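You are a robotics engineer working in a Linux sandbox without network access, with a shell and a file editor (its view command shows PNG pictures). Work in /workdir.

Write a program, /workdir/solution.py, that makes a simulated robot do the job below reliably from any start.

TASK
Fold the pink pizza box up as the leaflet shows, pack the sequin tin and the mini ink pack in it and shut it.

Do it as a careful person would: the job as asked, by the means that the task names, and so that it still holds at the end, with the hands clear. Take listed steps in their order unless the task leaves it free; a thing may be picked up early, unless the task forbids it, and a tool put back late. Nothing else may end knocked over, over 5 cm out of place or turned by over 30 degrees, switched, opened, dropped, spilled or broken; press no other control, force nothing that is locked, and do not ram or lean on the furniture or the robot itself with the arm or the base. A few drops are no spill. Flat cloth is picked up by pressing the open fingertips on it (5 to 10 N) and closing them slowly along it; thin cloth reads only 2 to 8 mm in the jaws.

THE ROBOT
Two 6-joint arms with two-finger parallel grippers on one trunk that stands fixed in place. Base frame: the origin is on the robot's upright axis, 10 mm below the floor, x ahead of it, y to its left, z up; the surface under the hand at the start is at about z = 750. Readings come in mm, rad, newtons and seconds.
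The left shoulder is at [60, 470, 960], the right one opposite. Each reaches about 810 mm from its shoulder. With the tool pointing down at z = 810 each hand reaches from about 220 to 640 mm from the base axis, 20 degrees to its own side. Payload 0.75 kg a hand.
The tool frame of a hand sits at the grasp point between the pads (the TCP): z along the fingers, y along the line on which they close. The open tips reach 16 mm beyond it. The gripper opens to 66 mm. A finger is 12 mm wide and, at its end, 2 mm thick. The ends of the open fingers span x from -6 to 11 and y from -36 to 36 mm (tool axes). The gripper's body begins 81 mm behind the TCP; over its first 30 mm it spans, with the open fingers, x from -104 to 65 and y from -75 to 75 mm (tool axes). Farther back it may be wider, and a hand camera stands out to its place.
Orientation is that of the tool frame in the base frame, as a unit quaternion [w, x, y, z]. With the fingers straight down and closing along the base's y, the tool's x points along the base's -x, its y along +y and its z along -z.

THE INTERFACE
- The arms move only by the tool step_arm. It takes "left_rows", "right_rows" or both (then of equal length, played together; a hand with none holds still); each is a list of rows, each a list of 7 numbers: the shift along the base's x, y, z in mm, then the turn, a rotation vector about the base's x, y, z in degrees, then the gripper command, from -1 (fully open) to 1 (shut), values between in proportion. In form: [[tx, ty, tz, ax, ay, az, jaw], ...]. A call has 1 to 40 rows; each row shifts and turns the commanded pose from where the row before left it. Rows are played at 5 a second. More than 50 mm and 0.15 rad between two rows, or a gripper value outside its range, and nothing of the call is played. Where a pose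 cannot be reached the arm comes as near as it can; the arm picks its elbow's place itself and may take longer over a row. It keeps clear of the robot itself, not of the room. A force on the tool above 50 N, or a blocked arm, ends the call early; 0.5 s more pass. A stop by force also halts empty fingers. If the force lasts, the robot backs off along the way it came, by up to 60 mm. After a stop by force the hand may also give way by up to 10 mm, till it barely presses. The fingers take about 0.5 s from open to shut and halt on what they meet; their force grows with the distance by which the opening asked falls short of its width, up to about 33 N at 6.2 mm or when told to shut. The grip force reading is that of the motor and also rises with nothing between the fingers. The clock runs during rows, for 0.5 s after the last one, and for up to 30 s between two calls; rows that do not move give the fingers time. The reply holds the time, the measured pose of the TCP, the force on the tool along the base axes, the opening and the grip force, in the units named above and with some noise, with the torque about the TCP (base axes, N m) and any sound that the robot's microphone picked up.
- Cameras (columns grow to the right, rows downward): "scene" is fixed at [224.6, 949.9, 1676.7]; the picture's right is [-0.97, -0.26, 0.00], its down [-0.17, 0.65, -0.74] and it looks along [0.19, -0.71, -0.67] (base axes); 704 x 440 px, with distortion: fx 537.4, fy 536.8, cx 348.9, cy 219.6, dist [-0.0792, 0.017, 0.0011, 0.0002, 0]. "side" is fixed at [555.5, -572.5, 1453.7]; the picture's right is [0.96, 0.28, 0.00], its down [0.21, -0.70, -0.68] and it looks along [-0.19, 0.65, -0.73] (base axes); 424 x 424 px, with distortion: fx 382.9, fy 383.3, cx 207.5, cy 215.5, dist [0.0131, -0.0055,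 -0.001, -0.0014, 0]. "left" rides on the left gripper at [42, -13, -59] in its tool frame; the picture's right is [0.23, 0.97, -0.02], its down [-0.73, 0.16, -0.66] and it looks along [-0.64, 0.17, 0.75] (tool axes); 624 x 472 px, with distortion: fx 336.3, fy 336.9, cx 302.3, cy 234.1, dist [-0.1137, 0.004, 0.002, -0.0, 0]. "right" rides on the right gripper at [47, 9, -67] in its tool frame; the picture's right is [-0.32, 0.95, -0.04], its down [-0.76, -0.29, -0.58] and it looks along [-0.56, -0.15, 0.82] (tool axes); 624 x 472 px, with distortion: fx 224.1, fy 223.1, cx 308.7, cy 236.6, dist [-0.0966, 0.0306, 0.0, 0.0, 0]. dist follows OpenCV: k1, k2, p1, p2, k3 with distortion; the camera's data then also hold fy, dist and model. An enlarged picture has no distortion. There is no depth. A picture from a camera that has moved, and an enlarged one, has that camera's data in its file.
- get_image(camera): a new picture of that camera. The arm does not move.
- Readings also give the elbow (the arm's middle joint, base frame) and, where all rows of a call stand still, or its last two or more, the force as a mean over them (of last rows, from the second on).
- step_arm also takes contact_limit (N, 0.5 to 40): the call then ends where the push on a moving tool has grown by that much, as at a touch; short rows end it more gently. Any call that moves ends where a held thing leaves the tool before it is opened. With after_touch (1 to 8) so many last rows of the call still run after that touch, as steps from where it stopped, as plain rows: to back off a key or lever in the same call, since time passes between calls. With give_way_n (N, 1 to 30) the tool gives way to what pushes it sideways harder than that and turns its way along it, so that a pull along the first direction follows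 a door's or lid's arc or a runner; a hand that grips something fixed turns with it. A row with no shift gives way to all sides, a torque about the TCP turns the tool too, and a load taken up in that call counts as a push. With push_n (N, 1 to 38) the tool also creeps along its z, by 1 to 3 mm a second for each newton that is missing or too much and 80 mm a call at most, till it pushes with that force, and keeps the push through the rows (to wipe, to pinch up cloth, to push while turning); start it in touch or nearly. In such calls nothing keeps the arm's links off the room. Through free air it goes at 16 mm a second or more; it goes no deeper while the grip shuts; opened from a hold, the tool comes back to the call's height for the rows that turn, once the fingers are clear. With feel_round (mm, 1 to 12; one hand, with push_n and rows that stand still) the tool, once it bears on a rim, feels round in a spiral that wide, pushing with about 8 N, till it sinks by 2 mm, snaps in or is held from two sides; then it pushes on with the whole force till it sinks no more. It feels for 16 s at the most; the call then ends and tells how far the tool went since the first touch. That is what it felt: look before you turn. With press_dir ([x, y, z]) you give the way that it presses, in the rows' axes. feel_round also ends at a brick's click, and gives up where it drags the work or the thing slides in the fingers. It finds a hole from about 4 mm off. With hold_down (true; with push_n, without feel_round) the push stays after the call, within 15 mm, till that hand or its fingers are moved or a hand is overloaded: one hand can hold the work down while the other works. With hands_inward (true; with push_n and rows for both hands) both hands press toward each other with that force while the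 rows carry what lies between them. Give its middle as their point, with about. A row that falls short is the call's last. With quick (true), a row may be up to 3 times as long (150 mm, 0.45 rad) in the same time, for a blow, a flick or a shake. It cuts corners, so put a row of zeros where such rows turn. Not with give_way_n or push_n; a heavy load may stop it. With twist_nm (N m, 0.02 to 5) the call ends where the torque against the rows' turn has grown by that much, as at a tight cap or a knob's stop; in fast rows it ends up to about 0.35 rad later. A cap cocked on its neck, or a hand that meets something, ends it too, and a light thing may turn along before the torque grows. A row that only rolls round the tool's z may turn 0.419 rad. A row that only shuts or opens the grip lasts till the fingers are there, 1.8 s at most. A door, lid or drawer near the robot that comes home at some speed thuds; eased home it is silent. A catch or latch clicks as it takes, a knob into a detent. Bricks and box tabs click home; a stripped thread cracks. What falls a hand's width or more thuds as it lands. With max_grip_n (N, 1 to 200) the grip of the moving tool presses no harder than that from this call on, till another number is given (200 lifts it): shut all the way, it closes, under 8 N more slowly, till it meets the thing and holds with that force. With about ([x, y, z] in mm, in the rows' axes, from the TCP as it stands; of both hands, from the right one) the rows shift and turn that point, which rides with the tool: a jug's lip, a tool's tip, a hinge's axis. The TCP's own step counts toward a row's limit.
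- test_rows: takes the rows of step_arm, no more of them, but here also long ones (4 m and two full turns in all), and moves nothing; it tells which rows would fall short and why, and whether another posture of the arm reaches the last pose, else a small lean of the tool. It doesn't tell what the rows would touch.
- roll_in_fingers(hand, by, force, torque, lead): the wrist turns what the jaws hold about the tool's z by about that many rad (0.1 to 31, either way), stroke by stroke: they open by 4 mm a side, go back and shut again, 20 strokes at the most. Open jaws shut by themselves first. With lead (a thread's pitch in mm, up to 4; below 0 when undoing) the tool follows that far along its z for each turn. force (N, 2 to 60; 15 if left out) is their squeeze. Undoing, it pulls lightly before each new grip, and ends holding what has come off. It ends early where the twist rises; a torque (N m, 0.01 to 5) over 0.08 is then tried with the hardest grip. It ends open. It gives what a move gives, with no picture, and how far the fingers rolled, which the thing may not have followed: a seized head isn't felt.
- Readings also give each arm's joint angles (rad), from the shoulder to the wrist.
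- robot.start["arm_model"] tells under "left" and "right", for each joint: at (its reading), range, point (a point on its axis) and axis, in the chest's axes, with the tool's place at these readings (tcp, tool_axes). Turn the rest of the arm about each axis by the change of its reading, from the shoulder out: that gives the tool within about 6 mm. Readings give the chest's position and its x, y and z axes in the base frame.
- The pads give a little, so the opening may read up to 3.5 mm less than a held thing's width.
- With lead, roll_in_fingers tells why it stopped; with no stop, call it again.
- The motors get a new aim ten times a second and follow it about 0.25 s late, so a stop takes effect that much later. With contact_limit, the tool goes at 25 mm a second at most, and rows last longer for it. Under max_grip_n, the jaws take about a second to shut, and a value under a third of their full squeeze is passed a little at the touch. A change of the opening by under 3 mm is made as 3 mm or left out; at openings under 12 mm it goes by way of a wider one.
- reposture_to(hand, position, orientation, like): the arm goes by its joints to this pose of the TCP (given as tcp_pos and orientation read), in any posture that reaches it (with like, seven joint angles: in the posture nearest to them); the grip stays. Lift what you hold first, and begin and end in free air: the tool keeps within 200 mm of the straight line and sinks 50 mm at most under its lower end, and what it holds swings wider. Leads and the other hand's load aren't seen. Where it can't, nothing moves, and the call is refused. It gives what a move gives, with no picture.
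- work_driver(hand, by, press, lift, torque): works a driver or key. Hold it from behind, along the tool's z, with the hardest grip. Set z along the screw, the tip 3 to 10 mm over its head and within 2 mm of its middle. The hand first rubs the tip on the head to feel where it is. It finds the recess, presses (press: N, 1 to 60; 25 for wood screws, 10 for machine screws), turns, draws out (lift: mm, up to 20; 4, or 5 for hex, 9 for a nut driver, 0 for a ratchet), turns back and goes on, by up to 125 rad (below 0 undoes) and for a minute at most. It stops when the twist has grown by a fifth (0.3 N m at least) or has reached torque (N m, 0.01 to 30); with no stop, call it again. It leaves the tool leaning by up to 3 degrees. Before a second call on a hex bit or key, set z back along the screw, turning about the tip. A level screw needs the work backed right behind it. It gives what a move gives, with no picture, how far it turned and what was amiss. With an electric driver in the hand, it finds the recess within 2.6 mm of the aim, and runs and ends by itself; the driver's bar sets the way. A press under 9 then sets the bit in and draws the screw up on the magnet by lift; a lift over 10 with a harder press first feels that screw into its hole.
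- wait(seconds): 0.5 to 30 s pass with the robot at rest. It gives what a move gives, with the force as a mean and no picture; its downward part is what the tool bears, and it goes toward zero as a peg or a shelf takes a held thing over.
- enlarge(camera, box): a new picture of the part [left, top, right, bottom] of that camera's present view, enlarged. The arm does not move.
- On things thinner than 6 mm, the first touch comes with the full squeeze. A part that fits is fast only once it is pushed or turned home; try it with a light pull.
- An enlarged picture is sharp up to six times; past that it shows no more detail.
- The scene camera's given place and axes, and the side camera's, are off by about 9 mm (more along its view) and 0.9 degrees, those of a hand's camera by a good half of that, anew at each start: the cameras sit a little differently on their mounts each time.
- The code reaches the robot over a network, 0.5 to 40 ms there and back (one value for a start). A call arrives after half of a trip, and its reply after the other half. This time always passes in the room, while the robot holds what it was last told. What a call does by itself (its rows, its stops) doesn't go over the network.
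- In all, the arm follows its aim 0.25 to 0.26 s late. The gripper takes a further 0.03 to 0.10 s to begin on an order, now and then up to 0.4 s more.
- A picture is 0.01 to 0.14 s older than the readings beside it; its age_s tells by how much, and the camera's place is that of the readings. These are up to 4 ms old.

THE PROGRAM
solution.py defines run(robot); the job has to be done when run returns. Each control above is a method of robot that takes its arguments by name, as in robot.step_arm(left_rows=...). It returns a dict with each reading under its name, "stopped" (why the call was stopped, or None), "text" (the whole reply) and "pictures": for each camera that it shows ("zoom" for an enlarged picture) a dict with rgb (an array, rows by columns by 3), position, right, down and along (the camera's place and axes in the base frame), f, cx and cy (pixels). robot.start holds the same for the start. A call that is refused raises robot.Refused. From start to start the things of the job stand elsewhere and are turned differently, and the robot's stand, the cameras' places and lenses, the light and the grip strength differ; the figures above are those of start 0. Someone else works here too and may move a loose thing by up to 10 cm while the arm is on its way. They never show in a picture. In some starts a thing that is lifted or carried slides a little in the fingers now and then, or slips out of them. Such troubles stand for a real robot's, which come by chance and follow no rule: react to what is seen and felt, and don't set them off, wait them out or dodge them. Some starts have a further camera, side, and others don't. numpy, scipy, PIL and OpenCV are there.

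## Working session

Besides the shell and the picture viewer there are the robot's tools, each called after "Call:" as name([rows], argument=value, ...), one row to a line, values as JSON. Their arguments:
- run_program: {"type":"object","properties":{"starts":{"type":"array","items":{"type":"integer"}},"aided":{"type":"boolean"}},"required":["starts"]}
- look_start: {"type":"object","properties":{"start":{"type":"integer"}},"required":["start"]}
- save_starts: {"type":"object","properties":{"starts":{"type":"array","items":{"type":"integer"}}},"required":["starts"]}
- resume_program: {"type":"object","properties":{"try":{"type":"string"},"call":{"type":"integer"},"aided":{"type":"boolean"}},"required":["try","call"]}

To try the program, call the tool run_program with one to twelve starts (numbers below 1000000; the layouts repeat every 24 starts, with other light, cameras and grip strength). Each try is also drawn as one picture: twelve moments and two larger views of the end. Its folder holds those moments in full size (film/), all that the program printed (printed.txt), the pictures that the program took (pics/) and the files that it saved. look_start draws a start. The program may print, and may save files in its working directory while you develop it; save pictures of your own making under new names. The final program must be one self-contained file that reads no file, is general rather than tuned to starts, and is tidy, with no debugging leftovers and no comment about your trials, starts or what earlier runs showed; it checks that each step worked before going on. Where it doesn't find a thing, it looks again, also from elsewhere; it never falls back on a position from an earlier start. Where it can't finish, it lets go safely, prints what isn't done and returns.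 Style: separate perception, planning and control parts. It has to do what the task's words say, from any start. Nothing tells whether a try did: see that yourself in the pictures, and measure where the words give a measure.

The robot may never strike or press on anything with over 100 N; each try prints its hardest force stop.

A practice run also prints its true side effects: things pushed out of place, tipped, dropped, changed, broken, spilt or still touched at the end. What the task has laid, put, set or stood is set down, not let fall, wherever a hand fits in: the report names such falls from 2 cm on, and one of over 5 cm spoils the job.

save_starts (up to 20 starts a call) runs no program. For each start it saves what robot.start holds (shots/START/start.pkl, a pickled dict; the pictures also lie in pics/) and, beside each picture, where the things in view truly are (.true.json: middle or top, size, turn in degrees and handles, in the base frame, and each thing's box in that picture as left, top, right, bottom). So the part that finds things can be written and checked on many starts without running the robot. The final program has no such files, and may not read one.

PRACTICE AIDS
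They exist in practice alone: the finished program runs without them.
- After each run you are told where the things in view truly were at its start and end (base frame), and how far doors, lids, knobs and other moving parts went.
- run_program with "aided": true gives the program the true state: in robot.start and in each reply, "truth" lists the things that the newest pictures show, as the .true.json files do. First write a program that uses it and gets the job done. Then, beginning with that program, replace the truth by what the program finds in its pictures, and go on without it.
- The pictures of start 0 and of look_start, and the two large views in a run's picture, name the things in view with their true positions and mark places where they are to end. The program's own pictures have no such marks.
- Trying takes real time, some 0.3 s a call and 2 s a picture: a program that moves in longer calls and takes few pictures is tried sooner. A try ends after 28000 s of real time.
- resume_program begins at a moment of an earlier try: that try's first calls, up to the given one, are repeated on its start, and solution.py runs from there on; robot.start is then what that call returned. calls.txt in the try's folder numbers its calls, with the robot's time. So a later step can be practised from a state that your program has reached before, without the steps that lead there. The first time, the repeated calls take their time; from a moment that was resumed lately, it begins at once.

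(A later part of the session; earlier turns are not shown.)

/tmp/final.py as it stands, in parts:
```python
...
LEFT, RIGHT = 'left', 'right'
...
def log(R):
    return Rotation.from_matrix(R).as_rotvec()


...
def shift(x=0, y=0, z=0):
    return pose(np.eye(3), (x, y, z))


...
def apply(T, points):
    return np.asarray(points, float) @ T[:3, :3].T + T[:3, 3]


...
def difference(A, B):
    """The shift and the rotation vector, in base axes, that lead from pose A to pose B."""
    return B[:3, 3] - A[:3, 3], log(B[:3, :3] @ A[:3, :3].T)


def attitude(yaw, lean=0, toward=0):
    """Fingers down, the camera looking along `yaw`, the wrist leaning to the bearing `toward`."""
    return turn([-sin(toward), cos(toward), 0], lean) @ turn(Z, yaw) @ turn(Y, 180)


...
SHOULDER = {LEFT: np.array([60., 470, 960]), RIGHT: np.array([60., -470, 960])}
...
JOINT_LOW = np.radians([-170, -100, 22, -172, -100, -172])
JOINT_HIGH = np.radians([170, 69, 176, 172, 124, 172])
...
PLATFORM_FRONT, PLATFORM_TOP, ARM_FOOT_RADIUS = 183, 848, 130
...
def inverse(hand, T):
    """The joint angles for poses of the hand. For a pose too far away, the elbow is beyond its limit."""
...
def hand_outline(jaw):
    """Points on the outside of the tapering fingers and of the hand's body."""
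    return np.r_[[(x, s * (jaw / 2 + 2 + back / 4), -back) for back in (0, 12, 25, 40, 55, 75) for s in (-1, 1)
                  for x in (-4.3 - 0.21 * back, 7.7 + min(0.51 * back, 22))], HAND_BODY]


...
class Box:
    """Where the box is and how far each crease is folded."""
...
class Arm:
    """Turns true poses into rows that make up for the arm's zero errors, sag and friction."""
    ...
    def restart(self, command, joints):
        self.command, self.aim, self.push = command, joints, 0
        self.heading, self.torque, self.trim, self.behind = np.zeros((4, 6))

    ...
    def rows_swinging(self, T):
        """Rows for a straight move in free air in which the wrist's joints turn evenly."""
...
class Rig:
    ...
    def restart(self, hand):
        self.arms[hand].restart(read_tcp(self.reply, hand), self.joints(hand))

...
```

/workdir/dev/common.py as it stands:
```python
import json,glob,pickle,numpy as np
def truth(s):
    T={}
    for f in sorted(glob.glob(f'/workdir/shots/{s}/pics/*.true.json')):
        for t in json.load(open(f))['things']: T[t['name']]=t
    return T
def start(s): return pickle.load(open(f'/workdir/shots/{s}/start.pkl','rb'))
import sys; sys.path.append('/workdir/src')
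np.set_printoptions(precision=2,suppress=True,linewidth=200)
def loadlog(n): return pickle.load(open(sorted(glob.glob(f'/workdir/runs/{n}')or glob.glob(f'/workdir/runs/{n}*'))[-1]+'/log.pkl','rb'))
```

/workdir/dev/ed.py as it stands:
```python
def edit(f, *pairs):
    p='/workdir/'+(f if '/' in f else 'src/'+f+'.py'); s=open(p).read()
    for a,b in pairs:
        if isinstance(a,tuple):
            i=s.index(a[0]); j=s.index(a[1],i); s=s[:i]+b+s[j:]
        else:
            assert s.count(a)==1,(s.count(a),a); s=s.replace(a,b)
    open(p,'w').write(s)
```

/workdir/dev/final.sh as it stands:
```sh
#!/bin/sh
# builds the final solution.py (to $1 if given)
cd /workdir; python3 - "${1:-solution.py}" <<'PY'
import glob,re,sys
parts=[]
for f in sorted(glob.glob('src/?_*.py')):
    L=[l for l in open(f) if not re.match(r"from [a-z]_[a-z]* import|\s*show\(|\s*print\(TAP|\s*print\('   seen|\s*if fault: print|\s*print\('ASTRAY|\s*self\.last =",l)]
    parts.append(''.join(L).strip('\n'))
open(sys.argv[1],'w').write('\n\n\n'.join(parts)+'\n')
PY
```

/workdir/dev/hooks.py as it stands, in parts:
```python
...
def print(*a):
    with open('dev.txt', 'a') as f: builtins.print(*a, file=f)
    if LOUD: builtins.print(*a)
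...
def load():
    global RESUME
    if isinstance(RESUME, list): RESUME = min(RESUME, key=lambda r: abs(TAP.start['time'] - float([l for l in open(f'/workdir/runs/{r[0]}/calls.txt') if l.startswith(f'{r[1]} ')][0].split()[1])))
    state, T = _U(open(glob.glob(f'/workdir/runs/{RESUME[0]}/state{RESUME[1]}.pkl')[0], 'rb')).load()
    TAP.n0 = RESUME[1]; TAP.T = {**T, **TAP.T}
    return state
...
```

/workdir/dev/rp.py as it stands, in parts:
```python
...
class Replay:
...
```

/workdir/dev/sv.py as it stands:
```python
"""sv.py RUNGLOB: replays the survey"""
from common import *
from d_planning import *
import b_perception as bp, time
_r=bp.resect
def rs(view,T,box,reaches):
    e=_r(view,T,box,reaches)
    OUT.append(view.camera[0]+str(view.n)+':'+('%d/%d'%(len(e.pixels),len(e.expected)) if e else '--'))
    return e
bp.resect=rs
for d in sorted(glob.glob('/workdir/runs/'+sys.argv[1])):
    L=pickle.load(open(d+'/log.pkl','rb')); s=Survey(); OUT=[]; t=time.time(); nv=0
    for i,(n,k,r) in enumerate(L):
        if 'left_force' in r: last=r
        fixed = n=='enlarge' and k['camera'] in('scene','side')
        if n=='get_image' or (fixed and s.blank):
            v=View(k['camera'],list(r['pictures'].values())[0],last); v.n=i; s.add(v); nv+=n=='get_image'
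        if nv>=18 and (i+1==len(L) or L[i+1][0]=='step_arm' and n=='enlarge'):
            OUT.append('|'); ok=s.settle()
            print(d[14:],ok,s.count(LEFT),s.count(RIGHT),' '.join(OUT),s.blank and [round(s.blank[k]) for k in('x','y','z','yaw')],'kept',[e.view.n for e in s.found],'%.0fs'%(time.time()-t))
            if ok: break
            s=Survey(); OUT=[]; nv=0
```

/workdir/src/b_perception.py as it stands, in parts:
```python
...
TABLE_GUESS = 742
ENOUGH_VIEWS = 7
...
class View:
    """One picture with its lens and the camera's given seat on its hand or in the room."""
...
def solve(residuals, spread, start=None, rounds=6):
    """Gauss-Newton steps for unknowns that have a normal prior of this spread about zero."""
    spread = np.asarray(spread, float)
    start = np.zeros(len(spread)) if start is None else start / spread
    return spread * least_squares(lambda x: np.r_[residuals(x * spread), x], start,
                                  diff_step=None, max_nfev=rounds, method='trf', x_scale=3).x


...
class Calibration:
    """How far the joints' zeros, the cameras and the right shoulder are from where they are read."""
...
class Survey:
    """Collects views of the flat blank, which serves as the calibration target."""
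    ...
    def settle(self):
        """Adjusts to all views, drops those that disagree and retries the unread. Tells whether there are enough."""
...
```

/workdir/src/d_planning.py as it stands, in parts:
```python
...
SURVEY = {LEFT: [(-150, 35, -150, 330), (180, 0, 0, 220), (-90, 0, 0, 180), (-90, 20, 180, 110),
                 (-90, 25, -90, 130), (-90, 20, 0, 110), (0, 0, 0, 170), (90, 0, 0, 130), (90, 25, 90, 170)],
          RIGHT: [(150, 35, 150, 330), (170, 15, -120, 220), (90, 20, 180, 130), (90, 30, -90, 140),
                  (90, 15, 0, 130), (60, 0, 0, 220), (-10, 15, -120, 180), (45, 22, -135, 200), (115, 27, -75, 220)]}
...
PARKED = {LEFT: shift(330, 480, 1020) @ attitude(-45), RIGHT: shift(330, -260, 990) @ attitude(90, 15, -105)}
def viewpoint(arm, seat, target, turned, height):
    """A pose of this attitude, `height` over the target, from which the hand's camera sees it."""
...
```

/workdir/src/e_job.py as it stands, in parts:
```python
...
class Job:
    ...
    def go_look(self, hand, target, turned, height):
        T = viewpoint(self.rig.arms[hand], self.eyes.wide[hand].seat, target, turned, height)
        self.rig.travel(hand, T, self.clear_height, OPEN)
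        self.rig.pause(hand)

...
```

```bash
cd /workdir/dev; cat > e.py <<'E'
from ed import edit
edit('e_job',("""            if len(survey.found) < ENOUGH_VIEWS:
                survey = Survey()
""",""),("""            if survey.settle():
                break
""","""            if survey.settle():
                break
            if min(map(survey.count, SHOULDER)) < 3:
                survey = Survey()
"""))
E
python3 e.py; cat > t.py <<'E'
from common import *
from d_planning import *
L=pickle.load(open('/workdir/runs/084_start243/log.pkl','rb'))[:1]; st=L[0][2]
for sw in (0,-10,10,-20,20):
  for hand in SHOULDER:
    seat=View(hand,st['pictures'][hand],st).seat; bad={}; mj=9
    for ax in (230,300,380,500):
      for ay in (20,120,220,330):
        arm=Arm(hand); q=arm.solve(PARKED[hand]); arm.restart(PARKED[hand],q)
        for i,(yaw,*lean,h) in enumerate(SURVEY[hand]):
            T=viewpoint(arm,seat,np.r_[ax,ay,742.],attitude(yaw+sw,*lean),h)
            q=arm.solve(T)
            if q is None: bad.setdefault(i,[]).append((ax,ay)); continue
            mj=min(mj,(q-JOINT_LOW).min(),(JOINT_HIGH-q).min())
            arm.rows_swinging(T)
            P=apply(T,hand_outline(66)); m=np.minimum(np.maximum(P[:,0]-PLATFORM_FRONT,P[:,2]-PLATFORM_TOP),np.linalg.norm((P-SHOULDER[hand])[:,:2],axis=1)-ARM_FOOT_RADIUS).min()
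            if m<15: bad.setdefault(i,[]).append((ax,ay,int(m)))
    print(sw,hand,bad,round(mj,2))
E
python3 t.py
```

```text
0 left {} 0.04
0 right {} 0.13
-10 left {1: [(230, 330, -95), (300, 330, -95), (380, 330, -95), (500, 330, -95)]} 0.09
-10 right {} 0.13
10 left {} 0.08
10 right {} 0.11
-20 left {1: [(230, 330, -95), (300, 330, -94), (380, 330, -94), (500, 330, -94)]} 0.08
-20 right {} 0.16
20 left {7: [(230, 20)]} 0.02
20 right {} 0.12
```

```bash
cd /workdir/dev; sed -i 's/for sw in (0,-10,10,-20,20)/for sw in (0,5,10,15)/; s/for ay in (20,120,220,330)/for ay in (-50,20,120,220,330,380,450)/' t.py; python3 t.py; cat > t1.py <<'E'
import glob,json
P=[]
for s in range(24):
    for f in sorted(glob.glob(f'/workdir/shots/{s}/pics/*.true.json')):
        d=json.load(open(f)); d=d if isinstance(d,list) else d.get('things',d)
        b=[t for t in d if t['name']=='pink pizza box']
        if b: P.append((s,[round(v) for v in b[0]['centre'][:2]],round(b[0]['yaw']))); break
print(P)
E
python3 t1.py
```

```text
0 left {1: [(230, 380), (230, 450), (300, 380), (300, 450), (380, 380), (380, 450), (500, 380), (500, 450)]} 0.04
0 right {2: [(230, 450, 12), (300, 450, 12)]} 0.11
5 left {1: [(230, 380), (230, 450, -95), (300, 380), (300, 450), (380, 380), (380, 450), (500, 380), (500, 450)]} 0.01
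5 right {2: [(230, 450, 11), (300, 450, 11)]} 0.12
10 left {1: [(230, 450, -95), (300, 450, -94), (380, 450, -94), (500, 450, -94)]} 0.01
10 right {2: [(230, 450, 11), (300, 450, 11)]} 0.09
15 left {7: [(230, -50)], 1: [(230, 450, -94), (300, 450, -95), (380, 450, -95), (500, 450, -95)]} 0.01
15 right {2: [(230, 450, 12), (300, 450, 12)]} 0.1
[(0, [417, 109], -2), (1, [386, 236], 30), (2, [452, 291], 126), (3, [261, 257], -8), (4, [402, 58], 16), (5, [450, 36], 37), (6, [368, 153], 51), (7, [365, 43], -3), (8, [481, 96], -20), (9, [478, 149], 30), (10, [309, 173], -6), (11, [389, 116], -20), (12, [423, 35], 17), (13, [347, 165], 5), (14, [399, 142], 1), (15, [326, 93], -26), (16, [388, 100], -42), (17, [309, 43], -7), (18, [453, -5], 5), (19, [453, 149], -16), (20, [422, 92], 3), (21, [395, 155], 7), (22, [442, 195], 25), (23, [368, 176], -6)]
```

```bash
cd /workdir/dev; cat > e.py <<'E'
from ed import edit
edit('d_planning',("SURVEY_ROUNDS = [((380, 170), 0), ((380, 300), -10), ((380, 20), 10), ((340, 200), -20)]",
"SURVEY_ROUNDS = [((380, 170), 0), ((380, 300), 12), ((380, 20), 6), ((300, 200), 0)]\nSURVEY_FIELD = (230, 20), (500, 330)"))
edit('e_job',("""                    self.go_look(hand, np.r_[aim, TABLE_GUESS], attitude(yaw + swivel, *lean), height)
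""","""                    aim = np.r_[np.clip(aim, *SURVEY_FIELD), TABLE_GUESS]
                    self.go_look(hand, aim, attitude(yaw + swivel, *lean), height)
"""))
E
python3 e.py
sed -i 's/            s=Survey(); OUT=\[\]; nv=0/            OUT=[]; nv=0/' sv.py
cat >> sv.py <<'E'
    pickle.dump((s.calibration.errors,s.blank.values),open('/tmp/svcal.pkl','wb'))
E
python3 sv.py 084_start243 | cut -c1-60; cat rp.py; cat > t.py <<'E'
from rp import *
R=Replay('082_start243'); err,vals=pickle.load(open('/tmp/svcal.pkl','rb')); c2=Calibration(err); b2=Box(vals)
print([round(b2[k],1) for k in('x','y','z','yaw')], R.__dict__.keys())
for hand,Ts in ((LEFT,[shift(380,200,750)@attitude(-90),shift(420,120,790)@attitude(0,30,90),shift(330,250,750)@attitude(90,20,0)]),(RIGHT,[shift(380,50,790)@attitude(90,55,-90),shift(400,-200,760)@attitude(0),shift(380,100,760)@attitude(-90,16,-90)])):
    for T in Ts:
        q=inverse(hand,T); d=difference(R.cal.hand(hand,q),c2.hand(hand,q)); print(hand,np.round(d[0],1),np.round(np.degrees(d[1]),2))
E
python3 t.py
```

```text
084_start243 False 6 5 l7:203/232 l10:-- l13:181/181 l16:144
084_start243 True 15 12 l65:168/189 l68:163/178 l71:175/175 
"""Replay(run): views rebuilt from the pics of an unaided run (needs save_starts)"""
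from common import *
from e_job import *
import os
class Replay:
    def __init__(s,run):
        s.d=glob.glob(f'/workdir/runs/{run}')[0]; s.n=int(s.d.split('start')[-1]); s.start=start(s.n)
        s.wide={c:View(c,p,s.start) for c,p in s.start['pictures'].items()}
        s.files={int(os.path.basename(f).split('_')[0]):f for f in glob.glob(s.d+'/pics/*.png')}; s.nums=sorted(s.files)[1:]
        c=s.d+'/cal.pkl'
        if not os.path.exists(c):
            sv=Survey()
            for i in s.nums[:18+len(s.wide)-2]: sv.add(s.view(i))
            sv.settle(); t=Table(sv); pickle.dump((sv.calibration.errors,sv.pink_levels(),sv.blank.values,t.z),open(c,'wb'))
        e,s.levels,b,s.z=pickle.load(open(c,'rb')); s.cal=Calibration(e); s.blank=Box(b)
    def view(s,i,cam=None):
        f=s.files[i]; p=json.load(open(f[:-3]+'json')); p['rgb']=cv2.imread(f)[...,::-1].copy(); name=f.split('_')[-1][:-4]
        if name!='zoom': cam=name
        for c in s.wide:
            if c not in SHOULDER and np.allclose(p['position'],s.start['pictures'][c]['position'],atol=1): cam=c
        v=View(cam,p,s.start)
        if cam in SHOULDER:
            T=read_tcp(s.start,cam)@TCP_TO_TIP@v.seat; v.seat=s.wide[cam].seat; v.joints[cam]=inverse(cam,T@inv(v.seat))
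        return v
[np.float64(257.7), np.float64(260.1), np.float64(744.7), np.float64(-8.0)] dict_keys(['d', 'n', 'start', 'wide', 'files', 'nums', 'levels', 'z', 'cal', 'blank'])
left [0.5 0.7 0.8] [0.01 0.01 0.08]
left [0.6 0.6 1. ] [-0.06 -0.01  0.02]
left [0.4 0.5 0.8] [-0.03  0.02  0.06]
right [ 0.4  2.1 -1.9] [0.05 0.05 0.34]
right [ 2.2  1.8 -1.9] [-0.06 -0.01  0.25]
right [ 0.4  1.1 -2. ] [-0.03 -0.04  0.14]
```

```bash
cd /workdir/dev; ./final.sh /tmp/final.py; python3 lint.py; ./final.sh; rm -rf ../src_085; cp -r ../src ../src_085; wc -l ../solution.py; grep -n "TAP\|show(\|f0(\|f1(" ../solution.py
```

```text
unused ['run', '__getitem__']
undefined set()
long []
["print('Trying again:', trouble)", "print(f'Stopped: {trouble}. Not done: ' + '; '.join(name for name, _ in stages[number:]) + '.')", "print('The box is folded, packed and shut.')"]
2350 ../solution.py
```

Call:
run_program(starts=[249,250,251,252,253,254,255,256,257,258])

```text
start 249: the program ran to its end; ended at 1598 s after 715 calls; force stops 0; side effects: none; picture: runs/085_start249/film.png
truly, at the start (base frame, mm): pink pizza box middle [478.0, 149.0, 736.0], turned 30.0 degrees; sequin tin middle [359.0, -158.0, 751.0], turned 58.0 degrees; pink pizza box inside top [477.0, 150.0, 737.0], turned 30.0 degrees; mini ink pack middle [338.0, -232.0, 752.0], turned -20.0 degrees; pink pizza box left back ear middle [340.0, 173.0, 736.0], turned to 0.0 degrees (shut 90.0, open 0.0); pink pizza box left side middle [385.0, 95.0, 736.0], turned to -0.0 degrees (shut 90.0, open 0.0); pink pizza box back wall middle [432.0, 227.0, 736.0], turned to -0.0 degrees (shut 90.0, open 0.0); pink pizza box left lid wing middle [302.0, 257.0, 736.0], turned to 0.0 degrees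 (shut 90.0, open 0.0); pink pizza box lid middle [388.0, 303.0, 736.0], turned to 0.0 degrees (shut 90.0, open 0.0); pink pizza box left front ear middle [431.0, 16.0, 736.0], turned to -0.0 degrees (shut 90.0, open 0.0); small project board middle [352.0, -185.0, 739.0], turned -179.0 degrees; pink pizza box front wall middle [523.0, 71.0, 736.0], turned to -0.0 degrees (shut 90.0, open 0.0); pink pizza box right back ear middle [524.0, 281.0, 736.0], turned to 0.0 degrees (shut 90.0, open 0.0); pink pizza box right side middle [570.0, 203.0, 736.0], turned to -0.0 degrees (shut 90.0, open 0.0); pink pizza box wall top middle [537.0, 46.0, 736.0], turned to -0.0 degrees (shut 90.0, open 0.0); pink pizza box right lid wing middle [470.0, 354.0, 736.0], turned to 0.0 degrees (shut 90.0, open 0.0)
truly, at the end (base frame, mm): pink pizza box middle [376.0, 102.0, 736.0], turned -7.0 degrees; pink pizza box inside top [376.0, 103.0, 737.0], turned -7.0 degrees; mini ink pack middle [344.0, 110.0, 746.0], turned -95.0 degrees; small project board middle [352.0, -185.0, 739.0], turned -179.0 degrees; purple dotty washi roll middle [372.0, -473.0, 743.0], turned -96.0 degrees; pink pizza box left back ear middle [330.0, 170.0, 762.0], turned to 89.5 degrees (shut 90.0, open 0.0); pink pizza box back wall middle [383.0, 167.0, 763.0], turned to 87.8 degrees (shut 90.0, open 0.0); pink pizza box lid middle [376.0, 107.0, 785.0], turned to 95.0 degrees (shut 90.0, open 0.0); teal dotty washi roll middle [444.0, -491.0, 743.0], turned -151.0 degrees; pink pizza box right back ear middle [436.0, 158.0, 762.0], turned to 89.5 degrees (shut 90.0, open 0.0); pink pizza box left lid wing middle [300.0, 114.0, 766.0], turned to 91.5 degrees (shut 90.0, open 0.0); pink pizza box wall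 top middle [368.0, 40.0, 788.0], turned to 95.6 degrees (shut 90.0, open 0.0); pink pizza box left side middle [295.0, 111.0, 763.0], turned to 89.8 degrees (shut 90.0, open 0.0); pink pizza box front wall middle [368.0, 37.0, 763.0], turned to 89.5 degrees (shut 90.0, open 0.0); pink pizza box right lid wing middle [453.0, 96.0, 766.0], turned to 91.0 degrees (shut 90.0, open 0.0); pink pizza box inner wall middle [369.0, 43.0, 762.0], turned to 83.6 degrees (shut 90.0, open 0.0)
truly, parts that move: pink pizza box left back ear turns from 90 (shut) to 0 (open) degrees: 0 at the start, -0.5 to 146.9 on the way, 89.5 at the end; pink pizza box left side turns from 90 (shut) to 0 (open) degrees: -0 at the start, -0 to 136.2 on the way, 89.8 at the end; pink pizza box back wall turns from 90 (shut) to 0 (open) degrees: -0 at the start, -0.7 to 90.5 on the way, 87.8 at the end; pink pizza box left lid wing turns from 90 (shut) to 0 (open) degrees: 0 at the start, 0 to 153.2 on the way, 91.5 at the end; pink pizza box lid turns from 90 (shut) to 0 (open) degrees: 0 at the start, -15.4 to 95 on the way, 95 at the end; pink pizza box left front ear turns from 90 (shut) to 0 (open) degrees: -0 at the start, -0.2 to 147.8 on the way, 89.6 at the end; pink pizza box front wall turns from 90 (shut) to 0 (open) degrees: -0 at the start, -1.2 to 90.5 on the way, 89.5 at the end; pink pizza box right back ear turns from 90 (shut) to 0 (open) degrees: 0 at the start, 0 to 149.4 on the way, 89.5 at the end
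The box is folded, packed and shut.

start 250: the program ran to its end; ended at 1423 s after 654 calls; force stops 0; side effects: none; picture: runs/085_start250/film.png
truly, at the start (base frame, mm): pink pizza box middle [309.0, 173.0, 736.0], turned -6.0 degrees; sequin tin middle [311.0, -204.0, 751.0], turned 57.0 degrees; pink pizza box inside top [309.0, 174.0, 737.0], turned -6.0 degrees; mini ink pack middle [307.0, -111.0, 751.0], turned -144.0 degrees; small project board middle [307.0, -169.0, 739.0], turned -2.0 degrees; pink pizza box front wall middle [300.0, 82.0, 736.0], turned to -0.0 degrees (shut 90.0, open 0.0); pink pizza box wall top middle [297.0, 54.0, 736.0], turned to -0.0 degrees (shut 90.0, open 0.0); pink pizza box right side middle [415.0, 162.0, 736.0], turned to -0.0 degrees (shut 90.0, open 0.0); pink pizza box right front ear middle [406.0, 71.0, 736.0], turned to -0.0 degrees (shut 90.0, open 0.0); pink pizza box inner wall middle [295.0, 26.0, 736.0], turned to 0.0 degrees (shut 90.0, open 0.0); tea towel middle [587.0, -220.0, 762.0], its own corners [[568.0, -176.0, 740.0], [677.0, -195.0, 746.0], [690.0, -259.0, 819.0], [489.0, -322.0, 747.0]], 23% lying open; grey tub middle [584.0, -202.0, 775.0], turned -97.0 degrees; pink pizza box back wall middle [318.0, 263.0, 736.0], turned to -0.0 degrees (shut 90.0, open 0.0); pink pizza box left side middle [202.0, 183.0, 736.0], turned to -0.0 degrees (shut 90.0, open 0.0); pink pizza box left front ear middle [194.0, 92.0, 736.0], turned to -0.0 degrees (shut 90.0, open 0.0); pink pizza box right back ear middle [424.0, 252.0, 736.0], turned to 0.0 degrees (shut 90.0, open 0.0)
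truly, at the end (base frame, mm): pink pizza box middle [352.0, 116.0, 736.0], turned -10.0 degrees; sequin tin middle [378.0, 113.0, 745.0], turned 53.0 degrees; pink pizza box inside top [352.0, 118.0, 737.0], turned -10.0 degrees; mini ink pack middle [319.0, 126.0, 745.0], turned 80.0 degrees; small project board middle [307.0, -169.0, 739.0], turned -2.0 degrees; teal dotty washi roll middle [323.0, -479.0, 742.0], turned -113.0 degrees; purple dotty washi roll middle [185.0, -449.0, 742.0], turned -54.0 degrees; tea towel middle [587.0, -220.0, 762.0], its own corners [[568.0, -176.0, 740.0], [677.0, -195.0, 746.0], [690.0, -259.0, 819.0], [489.0, -322.0, 747.0]], 23% lying open; grey tub middle [584.0, -202.0, 775.0], turned -97.0 degrees; pink pizza box back wall middle [363.0, 181.0, 762.0], turned to 87.8 degrees (shut 90.0, open 0.0); pink pizza box left back ear middle [310.0, 187.0, 762.0], turned to 89.5 degrees (shut 90.0, open 0.0); keeper bar middle [411.0, -527.0, 740.0], turned -119.0 degrees; pink pizza box right back ear middle [415.0, 169.0, 761.0], turned to 89.5 degrees (shut 90.0, open 0.0); orange dotty washi roll middle [298.0, -547.0, 742.0], turned 144.0 degrees; pink pizza box lid middle [353.0, 122.0, 785.0], turned to 95.0 degrees (shut 90.0, open 0.0); pink pizza box wall top middle [341.0, 55.0, 788.0], turned to 95.8 degrees (shut 90.0, open 0.0)
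truly, parts that move: pink pizza box front wall turns from 90 (shut) to 0 (open) degrees: -0 at the start, -1.5 to 90.5 on the way, 89.5 at the end; pink pizza box wall top turns from 90 (shut) to 0 (open) degrees: -0 at the start, -4.6 to 96.9 on the way, 95.8 at the end; pink pizza box right side turns from 90 (shut) to 0 (open) degrees: -0 at the start, -0 to 136.7 on the way, 91 at the end; pink pizza box right front ear turns from 90 (shut) to 0 (open) degrees: -0 at the start, -1 to 148.7 on the way, 89.6 at the end; pink pizza box inner wall turns from 90 (shut) to 0 (open) degrees: 0 at the start, -6.1 to 130 on the way, 83.4 at the end; pink pizza box back wall turns from 90 (shut) to 0 (open) degrees: -0 at the start, -0.9 to 90.5 on the way, 87.8 at the end; pink pizza box left side turns from 90 (shut) to 0 (open) degrees: -0 at the start, -0 to 135.9 on the way, 89.8 at the end; pink pizza box left front ear turns from 90 (shut) to 0 (open) degrees: -0 at the start, -0.1 to 148.9 on the way, 89.6 at the end
The box is folded, packed and shut.

start 251: the program ran to its end; ended at 1533 s after 680 calls; force stops 0; side effects: none; picture: runs/085_start251/film.png
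truly, at the start (base frame, mm): pink pizza box middle [389.0, 116.0, 734.0], turned -20.0 degrees; sequin tin middle [299.0, -220.0, 750.0], turned 43.0 degrees; pink pizza box inside top [389.0, 117.0, 735.0], turned -20.0 degrees; mini ink pack middle [403.0, -251.0, 750.0], turned -15.0 degrees; small project board middle [349.0, -252.0, 737.0], turned -116.0 degrees; pink pizza box left side middle [288.0, 152.0, 734.0], turned to -0.0 degrees (shut 90.0, open 0.0); pink pizza box front wall middle [358.0, 30.0, 734.0], turned to -0.0 degrees (shut 90.0, open 0.0); pink pizza box left front ear middle [257.0, 66.0, 734.0], turned to -0.0 degrees (shut 90.0, open 0.0); pink pizza box wall top middle [348.0, 4.0, 734.0], turned to -0.0 degrees (shut 90.0, open 0.0); pink pizza box back wall middle [419.0, 201.0, 734.0], turned to -0.0 degrees (shut 90.0, open 0.0); pink pizza box left back ear middle [319.0, 237.0, 734.0], turned to 0.0 degrees (shut 90.0, open 0.0); pink pizza box inner wall middle [339.0, -23.0, 734.0], turned to 0.0 degrees (shut 90.0, open 0.0); pink pizza box right side middle [489.0, 79.0, 734.0], turned to -0.0 degrees (shut 90.0, open 0.0); pink pizza box right front ear middle [458.0, -6.0, 734.0], turned to -0.0 degrees (shut 90.0, open 0.0); pink pizza box right back ear middle [520.0, 164.0, 734.0], turned to 0.0 degrees (shut 90.0, open 0.0); pink pizza box lid middle [449.0, 283.0, 734.0], turned to 0.0 degrees (shut 90.0, open 0.0)
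truly, at the end (base frame, mm): pink pizza box middle [382.0, 99.0, 734.0], turned -7.0 degrees; sequin tin middle [415.0, 105.0, 744.0], turned 36.0 degrees; pink pizza box inside top [382.0, 100.0, 735.0], turned -7.0 degrees; mini ink pack middle [349.0, 109.0, 744.0], turned 85.0 degrees; small project board middle [349.0, -252.0, 737.0], turned -116.0 degrees; pink pizza box back wall middle [390.0, 164.0, 760.0], turned to 87.8 degrees (shut 90.0, open 0.0); pink pizza box left back ear middle [337.0, 168.0, 760.0], turned to 89.5 degrees (shut 90.0, open 0.0); pink pizza box right back ear middle [442.0, 154.0, 759.0], turned to 89.5 degrees (shut 90.0, open 0.0); pink pizza box lid middle [383.0, 105.0, 783.0], turned to 95.0 degrees (shut 90.0, open 0.0); pink pizza box wall top middle [375.0, 37.0, 786.0], turned to 95.5 degrees (shut 90.0, open 0.0); pink pizza box left lid wing middle [305.0, 112.0, 763.0], turned to 88.1 degrees (shut 90.0, open 0.0); pink pizza box left side middle [302.0, 109.0, 760.0], turned to 89.8 degrees (shut 90.0, open 0.0); pink pizza box right lid wing middle [459.0, 93.0, 763.0], turned to 92.0 degrees (shut 90.0, open 0.0); grey tub middle [621.0, -311.0, 773.0], turned -97.0 degrees; tea towel middle [624.0, -328.0, 760.0], its own corners [[605.0, -285.0, 738.0], [714.0, -303.0, 744.0], [728.0, -366.0, 817.0], [527.0, -432.0, 745.0]], 23% lying open; pink pizza box front wall middle [374.0, 35.0, 760.0], turned to 89.5 degrees (shut 90.0, open 0.0)
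truly, parts that move: pink pizza box left side turns from 90 (shut) to 0 (open) degrees: -0 at the start, -0 to 135.5 on the way, 89.8 at the end; pink pizza box front wall turns from 90 (shut) to 0 (open) degrees: -0 at the start, -1.6 to 90.5 on the way, 89.5 at the end; pink pizza box left front ear turns from 90 (shut) to 0 (open) degrees: -0 at the start, -0.6 to 144.8 on the way, 89.6 at the end; pink pizza box wall top turns from 90 (shut) to 0 (open) degrees: -0 at the start, -4.3 to 97 on the way, 95.5 at the end; pink pizza box back wall turns from 90 (shut) to 0 (open) degrees: -0 at the start, -0.8 to 90.5 on the way, 87.8 at the end; pink pizza box left back ear turns from 90 (shut) to 0 (open) degrees: 0 at the start, -0.1 to 146.5 on the way, 89.5 at the end; pink pizza box inner wall turns from 90 (shut) to 0 (open) degrees: 0 at the start, -3.4 to 129.8 on the way, 83.7 at the end; pink pizza box right side turns from 90 (shut) to 0 (open) degrees: -0 at the start, -0 to 136.7 on the way, 91 at the end
The box is folded, packed and shut.

start 252: the program ran to its end; ended at 1526 s after 696 calls; force stops 0; side effects: none; picture: runs/085_start252/film.png
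truly, at the start (base frame, mm): pink pizza box middle [423.0, 35.0, 745.0], turned 17.0 degrees; sequin tin middle [403.0, -240.0, 760.0], turned -143.0 degrees; pink pizza box inside top [423.0, 36.0, 746.0], turned 17.0 degrees; mini ink pack middle [313.0, -253.0, 761.0], turned 52.0 degrees; small project board middle [363.0, -254.0, 748.0], turned 74.0 degrees; pink pizza box left back ear middle [294.0, 90.0, 745.0], turned to 0.0 degrees (shut 90.0, open 0.0); pink pizza box inner wall middle [466.0, -105.0, 745.0], turned to 0.0 degrees (shut 90.0, open 0.0); pink pizza box left front ear middle [348.0, -84.0, 745.0], turned to -0.0 degrees (shut 90.0, open 0.0); pink pizza box left side middle [321.0, 4.0, 745.0], turned to -0.0 degrees (shut 90.0, open 0.0); pink pizza box wall top middle [458.0, -78.0, 745.0], turned to 0.0 degrees (shut 90.0, open 0.0); pink pizza box front wall middle [450.0, -51.0, 745.0], turned to -0.0 degrees (shut 90.0, open 0.0); pink pizza box left lid wing middle [277.0, 180.0, 745.0], turned to 0.0 degrees (shut 90.0, open 0.0); pink pizza box back wall middle [396.0, 122.0, 745.0], turned to -0.0 degrees (shut 90.0, open 0.0); pink pizza box lid middle [370.0, 205.0, 745.0], turned to -0.0 degrees (shut 90.0, open 0.0); pink pizza box right front ear middle [552.0, -21.0, 745.0], turned to -0.0 degrees (shut 90.0, open 0.0); pink pizza box right back ear middle [498.0, 153.0, 745.0], turned to 0.0 degrees (shut 90.0, open 0.0)
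truly, at the end (base frame, mm): pink pizza box middle [360.0, 111.0, 745.0], turned -6.0 degrees; sequin tin middle [390.0, 114.0, 754.0], turned -138.0 degrees; pink pizza box inside top [360.0, 112.0, 746.0], turned -6.0 degrees; mini ink pack middle [328.0, 119.0, 755.0], turned -93.0 degrees; small project board middle [363.0, -254.0, 748.0], turned 74.0 degrees; pink pizza box back wall middle [367.0, 176.0, 771.0], turned to 87.8 degrees (shut 90.0, open 0.0); pink pizza box left back ear middle [313.0, 179.0, 771.0], turned to 89.5 degrees (shut 90.0, open 0.0); pink pizza box lid middle [361.0, 117.0, 794.0], turned to 95.0 degrees (shut 90.0, open 0.0); pink pizza box right back ear middle [419.0, 168.0, 770.0], turned to 89.5 degrees (shut 90.0, open 0.0); pink pizza box wall top middle [354.0, 49.0, 797.0], turned to 96.1 degrees (shut 90.0, open 0.0); pink pizza box left lid wing middle [283.0, 122.0, 774.0], turned to 90.5 degrees (shut 90.0, open 0.0); pink pizza box front wall middle [354.0, 47.0, 771.0], turned to 89.5 degrees (shut 90.0, open 0.0); pink pizza box left side middle [279.0, 119.0, 771.0], turned to 89.8 degrees (shut 90.0, open 0.0); pink pizza box inner wall middle [354.0, 52.0, 771.0], turned to 83.1 degrees (shut 90.0, open 0.0); pink pizza box right front ear middle [405.0, 44.0, 770.0], turned to 89.6 degrees (shut 90.0, open 0.0); pink pizza box left front ear middle [302.0, 54.0, 771.0], turned to 89.6 degrees (shut 90.0, open 0.0)
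truly, parts that move: pink pizza box left back ear turns from 90 (shut) to 0 (open) degrees: 0 at the start, -0.1 to 146.9 on the way, 89.5 at the end; pink pizza box inner wall turns from 90 (shut) to 0 (open) degrees: 0 at the start, -6.1 to 127.8 on the way, 83.1 at the end; pink pizza box left front ear turns from 90 (shut) to 0 (open) degrees: -0 at the start, -0.3 to 149.7 on the way, 89.6 at the end; pink pizza box left side turns from 90 (shut) to 0 (open) degrees: -0 at the start, -0 to 136 on the way, 89.8 at the end; pink pizza box wall top turns from 90 (shut) to 0 (open) degrees: 0 at the start, -4.8 to 97.1 on the way, 96.1 at the end; pink pizza box front wall turns from 90 (shut) to 0 (open) degrees: -0 at the start, -1.5 to 90.5 on the way, 89.5 at the end; pink pizza box left lid wing turns from 90 (shut) to 0 (open) degrees: 0 at the start, 0 to 152.4 on the way, 90.5 at the end; pink pizza box back wall turns from 90 (shut) to 0 (open) degrees: -0 at the start, -0.9 to 90.5 on the way, 87.8 at the end
The box is folded, packed and shut.

start 253: the program ran to its end; ended at 1431 s after 678 calls; force stops 0; side effects: none; picture: runs/085_start253/film.png
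truly, at the start (base frame, mm): pink pizza box middle [347.0, 165.0, 744.0], turned 5.0 degrees; sequin tin middle [397.0, -33.0, 761.0], turned 95.0 degrees; pink pizza box inside top [347.0, 166.0, 745.0], turned 5.0 degrees; mini ink pack middle [448.0, -100.0, 760.0], turned -62.0 degrees; small project board middle [431.0, -85.0, 748.0], turned -137.0 degrees; pink pizza box inner wall middle [360.0, 18.0, 744.0], turned to -0.1 degrees (shut 90.0, open 0.0); pink pizza box wall top middle [357.0, 46.0, 744.0], turned to -0.1 degrees (shut 90.0, open 0.0); pink pizza box front wall middle [355.0, 74.0, 744.0], turned to 0.0 degrees (shut 90.0, open 0.0); pink pizza box left front ear middle [249.0, 64.0, 744.0], turned to -0.0 degrees (shut 90.0, open 0.0); pink pizza box right front ear middle [461.0, 83.0, 744.0], turned to -0.0 degrees (shut 90.0, open 0.0); pizza box leaflet middle [623.0, 344.0, 875.0], turned -79.0 degrees; pink pizza box right back ear middle [445.0, 264.0, 744.0], turned to 0.0 degrees (shut 90.0, open 0.0); pink pizza box right lid wing middle [428.0, 354.0, 744.0], turned to 0.0 degrees (shut 90.0, open 0.0); pink pizza box back wall middle [339.0, 255.0, 744.0], turned to 0.0 degrees (shut 90.0, open 0.0); pink pizza box lid middle [331.0, 342.0, 744.0], turned to 0.0 degrees (shut 90.0, open 0.0); pink pizza box right side middle [453.0, 174.0, 744.0], turned to 0.0 degrees (shut 90.0, open 0.0)
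truly, at the end (base frame, mm): pink pizza box middle [333.0, 111.0, 744.0], turned 1.0 degrees; sequin tin middle [367.0, 117.0, 753.0], turned 93.0 degrees; pink pizza box inside top [333.0, 112.0, 745.0], turned 1.0 degrees; mini ink pack middle [301.0, 112.0, 753.0], turned -88.0 degrees; purple dotty washi roll middle [448.0, -379.0, 750.0], turned -11.0 degrees; small project board middle [430.0, -86.0, 747.0], turned -137.0 degrees; pink pizza box back wall middle [332.0, 176.0, 770.0], turned to 87.8 degrees (shut 90.0, open 0.0); pink pizza box right back ear middle [386.0, 174.0, 770.0], turned to 89.5 degrees (shut 90.0, open 0.0); pink pizza box lid middle [333.0, 116.0, 793.0], turned to 95.0 degrees (shut 90.0, open 0.0); pink pizza box left back ear middle [279.0, 172.0, 770.0], turned to 89.5 degrees (shut 90.0, open 0.0); teal dotty washi roll middle [550.0, -425.0, 750.0], turned -121.0 degrees; pizza box leaflet middle [623.0, 344.0, 875.0], turned -79.0 degrees; pink pizza box wall top middle [335.0, 48.0, 795.0], turned to 95.7 degrees (shut 90.0, open 0.0); pink pizza box right lid wing middle [411.0, 115.0, 773.0], turned to 91.0 degrees (shut 90.0, open 0.0); pink pizza box right side middle [415.0, 112.0, 770.0], turned to 89.8 degrees (shut 90.0, open 0.0); orange dotty washi roll middle [512.0, -498.0, 750.0], turned 178.0 degrees
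truly, parts that move: pink pizza box inner wall turns from 90 (shut) to 0 (open) degrees: -0.1 at the start, -2 to 124.8 on the way, 83.5 at the end; pink pizza box wall top turns from 90 (shut) to 0 (open) degrees: -0.1 at the start, -4.5 to 97 on the way, 95.7 at the end; pink pizza box front wall turns from 90 (shut) to 0 (open) degrees: 0 at the start, -2.3 to 90.5 on the way, 89.5 at the end; pink pizza box left front ear turns from 90 (shut) to 0 (open) degrees: -0 at the start, -0.7 to 146.9 on the way, 89.6 at the end; pink pizza box right front ear turns from 90 (shut) to 0 (open) degrees: -0 at the start, -0.6 to 148.5 on the way, 89.6 at the end; pink pizza box right back ear turns from 90 (shut) to 0 (open) degrees: 0 at the start, -0.1 to 146.6 on the way, 89.5 at the end; pink pizza box right lid wing turns from 90 (shut) to 0 (open) degrees: 0 at the start, 0 to 152.9 on the way, 91 at the end; pink pizza box back wall turns from 90 (shut) to 0 (open) degrees: 0 at the start, -0.7 to 90.5 on the way, 87.8 at the end
The box is folded, packed and shut.

start 254: the program ran to its end; ended at 1790 s after 985 calls; force stops 4, the hardest at 58 N; side effects: none; picture: runs/085_start254/film.png
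truly, at the start (base frame, mm): pink pizza box middle [399.0, 142.0, 736.0], turned 1.0 degrees; sequin tin middle [368.0, -232.0, 751.0], turned -52.0 degrees; pink pizza box inside top [399.0, 144.0, 737.0], turned 1.0 degrees; mini ink pack middle [313.0, -201.0, 751.0], turned -121.0 degrees; small project board middle [340.0, -218.0, 739.0], turned 66.0 degrees; pink pizza box left side middle [292.0, 140.0, 736.0], turned to -0.0 degrees (shut 90.0, open 0.0); pink pizza box left front ear middle [294.0, 49.0, 736.0], turned to -0.0 degrees (shut 90.0, open 0.0); pink pizza box left back ear middle [291.0, 230.0, 736.0], turned to 0.0 degrees (shut 90.0, open 0.0); pink pizza box front wall middle [401.0, 52.0, 736.0], turned to -0.0 degrees (shut 90.0, open 0.0); pink pizza box back wall middle [398.0, 233.0, 736.0], turned to -0.0 degrees (shut 90.0, open 0.0); pink pizza box wall top middle [402.0, 23.0, 736.0], turned to -0.0 degrees (shut 90.0, open 0.0); pink pizza box inner wall middle [402.0, -5.0, 736.0], turned to -0.0 degrees (shut 90.0, open 0.0); pink pizza box right side middle [506.0, 144.0, 736.0], turned to -0.0 degrees (shut 90.0, open 0.0); pink pizza box left lid wing middle [299.0, 322.0, 736.0], turned to 0.0 degrees (shut 90.0, open 0.0); pink pizza box lid middle [396.0, 320.0, 736.0], turned to 0.0 degrees (shut 90.0, open 0.0); pink pizza box right front ear middle [508.0, 53.0, 736.0], turned to -0.0 degrees (shut 90.0, open 0.0)
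truly, at the end (base frame, mm): pink pizza box middle [368.0, 141.0, 736.0], turned 11.0 degrees; sequin tin middle [368.0, -232.0, 751.0], turned -52.0 degrees; pink pizza box inside top [367.0, 142.0, 737.0], turned 11.0 degrees; mini ink pack middle [313.0, -201.0, 751.0], turned -121.0 degrees; pink pizza box lid flap middle [323.0, 366.0, 837.0], turned to 0.7 degrees (shut 90.0, open 0.0); small project board middle [340.0, -218.0, 739.0], turned 66.0 degrees; pink pizza box right lid wing middle [430.0, 323.0, 789.0], turned to 0.5 degrees (shut 90.0, open 0.0); pink pizza box lid middle [336.0, 301.0, 787.0], turned to 20.4 degrees (shut 90.0, open 0.0); pink pizza box left lid wing middle [240.0, 285.0, 789.0], turned to 1.1 degrees (shut 90.0, open 0.0); pink pizza box right back ear middle [407.0, 213.0, 761.0], turned to 88.1 degrees (shut 90.0, open 0.0); pink pizza box back wall middle [350.0, 229.0, 743.0], turned to 16.1 degrees (shut 90.0, open 0.0); pink pizza box left back ear middle [302.0, 193.0, 762.0], turned to 86.5 degrees (shut 90.0, open 0.0); pink pizza box right side middle [446.0, 156.0, 762.0], turned to 91.3 degrees (shut 90.0, open 0.0); teal dotty washi roll middle [380.0, -560.0, 743.0], turned -125.0 degrees; pink pizza box wall top middle [380.0, 79.0, 788.0], turned to 87.3 degrees (shut 90.0, open 0.0); grey tub middle [657.0, -260.0, 775.0], turned -92.0 degrees
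truly, parts that move: pink pizza box left side turns from 90 (shut) to 0 (open) degrees: -0 at the start, -0 to 135.3 on the way, 89.2 at the end; pink pizza box left front ear turns from 90 (shut) to 0 (open) degrees: -0 at the start, -0.1 to 146.8 on the way, 89.6 at the end; pink pizza box left back ear turns from 90 (shut) to 0 (open) degrees: 0 at the start, -0.4 to 148.6 on the way, 86.5 at the end; pink pizza box front wall turns from 90 (shut) to 0 (open) degrees: -0 at the start, -2.1 to 91.4 on the way, 89.5 at the end; pink pizza box back wall turns from 90 (shut) to 0 (open) degrees: -0 at the start, -1.1 to 89.7 on the way, 16.1 at the end; pink pizza box wall top turns from 90 (shut) to 0 (open) degrees: -0 at the start, -4.6 to 90.5 on the way, 87.3 at the end; pink pizza box inner wall turns from 90 (shut) to 0 (open) degrees: -0 at the start, -4.8 to 125.6 on the way, 91.9 at the end; pink pizza box right side turns from 90 (shut) to 0 (open) degrees: -0 at the start, -0 to 136.6 on the way, 91.3 at the end
Trying again: stopped in row 32 (left hand): the force on the tool passed its limit at 50 N (the readings are from after the stop); the commanded pose is now the measured one
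Trying again: stopped in row 2 (right hand): the force on the tool passed its limit at 58 N (the readings are from after the stop); the commanded pose is now the measured one
Trying again: stopped in row 32 (left hand): the force on the tool passed its limit at 50 N (the readings are from after the stop); the commanded pose is now the measured one
Trying again: stopped in row 32 (left hand): the force on the tool passed its limit at 50 N (the readings are from after the stop); the commanded pose is now the measured one
Stopped: the back wall does not stay up. Not done: fold the back wall; fold the wings and the flap of the lid; pack the sequin tin; pack the mini ink pack; shut the box.

start 255: the program ran to its end; ended at 1448 s after 662 calls; force stops 0; side effects: none; picture: runs/085_start255/film.png
truly, at the start (base frame, mm): pink pizza box middle [326.0, 93.0, 738.0], turned -26.0 degrees; sequin tin middle [308.0, -245.0, 752.0], turned 22.0 degrees; pink pizza box inside top [326.0, 94.0, 739.0], turned -26.0 degrees; mini ink pack middle [380.0, -286.0, 753.0], turned -137.0 degrees; pink pizza box front wall middle [285.0, 12.0, 738.0], turned to -0.0 degrees (shut 90.0, open 0.0); pink pizza box right front ear middle [381.0, -36.0, 738.0], turned to -0.0 degrees (shut 90.0, open 0.0); pink pizza box right side middle [422.0, 45.0, 738.0], turned to -0.0 degrees (shut 90.0, open 0.0); pink pizza box wall top middle [273.0, -13.0, 738.0], turned to -0.0 degrees (shut 90.0, open 0.0); pink pizza box inner wall middle [260.0, -39.0, 738.0], turned to -0.0 degrees (shut 90.0, open 0.0); pink pizza box back wall middle [366.0, 174.0, 738.0], turned to -0.0 degrees (shut 90.0, open 0.0); pink pizza box right back ear middle [461.0,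 126.0, 738.0], turned to 0.0 degrees (shut 90.0, open 0.0); small project board middle [361.0, -273.0, 741.0], turned -105.0 degrees; pink pizza box left front ear middle [189.0, 59.0, 738.0], turned to -0.0 degrees (shut 90.0, open 0.0); pink pizza box left side middle [230.0, 141.0, 738.0], turned to -0.0 degrees (shut 90.0, open 0.0); pink pizza box left back ear middle [270.0, 221.0, 738.0], turned to 0.0 degrees (shut 90.0, open 0.0); pink pizza box lid middle [405.0, 252.0, 738.0], turned to 0.0 degrees (shut 90.0, open 0.0)
truly, at the end (base frame, mm): pink pizza box middle [375.0, 103.0, 738.0], turned -4.0 degrees; sequin tin middle [405.0, 103.0, 746.0], turned 23.0 degrees; pink pizza box inside top [375.0, 104.0, 739.0], turned -4.0 degrees; mini ink pack middle [345.0, 104.0, 747.0], turned -104.0 degrees; small project board middle [361.0, -273.0, 741.0], turned -105.0 degrees; pink pizza box left back ear middle [325.0, 169.0, 763.0], turned to 89.5 degrees (shut 90.0, open 0.0); pink pizza box back wall middle [379.0, 169.0, 764.0], turned to 87.8 degrees (shut 90.0, open 0.0); teal dotty washi roll middle [393.0, -496.0, 744.0], turned -119.0 degrees; pink pizza box lid middle [375.0, 109.0, 787.0], turned to 95.0 degrees (shut 90.0, open 0.0); pink pizza box right back ear middle [431.0, 162.0, 763.0], turned to 89.5 degrees (shut 90.0, open 0.0); purple dotty washi roll middle [312.0, -526.0, 744.0], turned -22.0 degrees; pink pizza box left lid wing middle [297.0, 111.0, 767.0], turned to 89.2 degrees (shut 90.0, open 0.0); pink pizza box wall top middle [371.0, 41.0, 789.0], turned to 96.3 degrees (shut 90.0, open 0.0); pink pizza box left side middle [294.0, 108.0, 764.0], turned to 89.8 degrees (shut 90.0, open 0.0); pink pizza box front wall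 middle [371.0, 38.0, 764.0], turned to 89.5 degrees (shut 90.0, open 0.0); pink pizza box left front ear middle [319.0, 44.0, 763.0], turned to 89.6 degrees (shut 90.0, open 0.0)
truly, parts that move: pink pizza box front wall turns from 90 (shut) to 0 (open) degrees: -0 at the start, -1.7 to 90.6 on the way, 89.5 at the end; pink pizza box right front ear turns from 90 (shut) to 0 (open) degrees: -0 at the start, -1.4 to 148.3 on the way, 89.6 at the end; pink pizza box right side turns from 90 (shut) to 0 (open) degrees: -0 at the start, -0 to 136.6 on the way, 90.4 at the end; pink pizza box wall top turns from 90 (shut) to 0 (open) degrees: -0 at the start, -4.7 to 97 on the way, 96.3 at the end; pink pizza box inner wall turns from 90 (shut) to 0 (open) degrees: -0 at the start, -2.6 to 125.7 on the way, 83 at the end; pink pizza box back wall turns from 90 (shut) to 0 (open) degrees: -0 at the start, -1.3 to 90.5 on the way, 87.8 at the end; pink pizza box right back ear turns from 90 (shut) to 0 (open) degrees: 0 at the start, 0 to 145.3 on the way, 89.5 at the end; pink pizza box left front ear turns from 90 (shut) to 0 (open) degrees: -0 at the start, -0.2 to 144.6 on the way, 89.6 at the end
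The box is folded, packed and shut.

start 256: the program ran to its end; ended at 1443 s after 654 calls; force stops 0; side effects: none; picture: runs/085_start256/film.png
truly, at the start (base frame, mm): pink pizza box middle [388.0, 100.0, 747.0], turned -42.0 degrees; sequin tin middle [312.0, -162.0, 761.0], turned -176.0 degrees; pink pizza box inside top [389.0, 101.0, 748.0], turned -42.0 degrees; mini ink pack middle [279.0, -236.0, 762.0], turned 18.0 degrees; pink pizza box front wall middle [327.0, 32.0, 747.0], turned to -0.0 degrees (shut 90.0, open 0.0); pink pizza box left side middle [308.0, 171.0, 747.0], turned to -0.0 degrees (shut 90.0, open 0.0); pink pizza box wall top middle [308.0, 11.0, 747.0], turned to 0.0 degrees (shut 90.0, open 0.0); pink pizza box left front ear middle [247.0, 103.0, 747.0], turned to -0.0 degrees (shut 90.0, open 0.0); pink pizza box inner wall middle [290.0, -10.0, 747.0], turned to 0.0 degrees (shut 90.0, open 0.0); pink pizza box back wall middle [449.0, 167.0, 747.0], turned to -0.0 degrees (shut 90.0, open 0.0); small project board middle [281.0, -214.0, 750.0], turned 150.0 degrees; pink pizza box right side middle [468.0, 28.0, 747.0], turned to -0.0 degrees (shut 90.0, open 0.0); pink pizza box right front ear middle [406.0, -40.0, 747.0], turned to -0.0 degrees (shut 90.0, open 0.0); pink pizza box left back ear middle [369.0, 238.0, 747.0], turned to 0.0 degrees (shut 90.0, open 0.0); pink pizza box right back ear middle [528.0, 95.0, 747.0], turned to 0.0 degrees (shut 90.0, open 0.0); pink pizza box lid middle [507.0, 232.0, 747.0], turned to 0.0 degrees (shut 90.0, open 0.0)
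truly, at the end (base frame, mm): pink pizza box middle [360.0, 119.0, 747.0], turned -7.0 degrees; sequin tin middle [393.0, 123.0, 756.0], turned 178.0 degrees; pink pizza box inside top [360.0, 120.0, 748.0], turned -7.0 degrees; mini ink pack middle [328.0, 124.0, 756.0], turned -97.0 degrees; small project board middle [281.0, -214.0, 750.0], turned 150.0 degrees; pink pizza box left back ear middle [315.0, 187.0, 773.0], turned to 89.5 degrees (shut 90.0, open 0.0); pink pizza box back wall middle [368.0, 184.0, 773.0], turned to 87.8 degrees (shut 90.0, open 0.0); pink pizza box lid middle [361.0, 124.0, 796.0], turned to 95.0 degrees (shut 90.0, open 0.0); pink pizza box right back ear middle [421.0, 174.0, 773.0], turned to 89.5 degrees (shut 90.0, open 0.0); grey tub middle [605.0, -372.0, 786.0], turned -103.0 degrees; pink pizza box left lid wing middle [283.0, 132.0, 776.0], turned to 89.3 degrees (shut 90.0, open 0.0); tea towel middle [606.0, -390.0, 773.0], its own corners [[591.0, -345.0, 751.0], [698.0, -374.0, 757.0], [705.0, -439.0, 830.0], [498.0, -482.0, 758.0]], 23% lying open; pink pizza box left side middle [280.0, 129.0, 773.0], turned to 89.8 degrees (shut 90.0, open 0.0); pink pizza box wall top middle [352.0, 57.0, 799.0], turned to 95.4 degrees (shut 90.0, open 0.0); pink pizza box right lid wing middle [437.0, 112.0, 776.0], turned to 90.0 degrees (shut 90.0, open 0.0); pink pizza box front wall middle [352.0, 54.0, 773.0], turned to 89.5 degrees (shut 90.0, open 0.0)
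truly, parts that move: pink pizza box front wall turns from 90 (shut) to 0 (open) degrees: -0 at the start, -2.3 to 90.5 on the way, 89.5 at the end; pink pizza box left side turns from 90 (shut) to 0 (open) degrees: -0 at the start, -0 to 135.9 on the way, 89.8 at the end; pink pizza box wall top turns from 90 (shut) to 0 (open) degrees: 0 at the start, -4.5 to 96.9 on the way, 95.4 at the end; pink pizza box left front ear turns from 90 (shut) to 0 (open) degrees: -0 at the start, -0.2 to 148.6 on the way, 89.6 at the end; pink pizza box inner wall turns from 90 (shut) to 0 (open) degrees: 0 at the start, -5.6 to 133.5 on the way, 83.9 at the end; pink pizza box back wall turns from 90 (shut) to 0 (open) degrees: -0 at the start, -1.1 to 90.5 on the way, 87.8 at the end; pink pizza box right side turns from 90 (shut) to 0 (open) degrees: -0 at the start, -0 to 136.3 on the way, 89.8 at the end; pink pizza box right front ear turns from 90 (shut) to 0 (open) degrees: -0 at the start, -0.3 to 149.3 on the way, 89.6 at the end
The box is folded, packed and shut.

start 257: the program ran to its end; ended at 1367 s after 568 calls; force stops 0; side effects: none; picture: runs/085_start257/film.png
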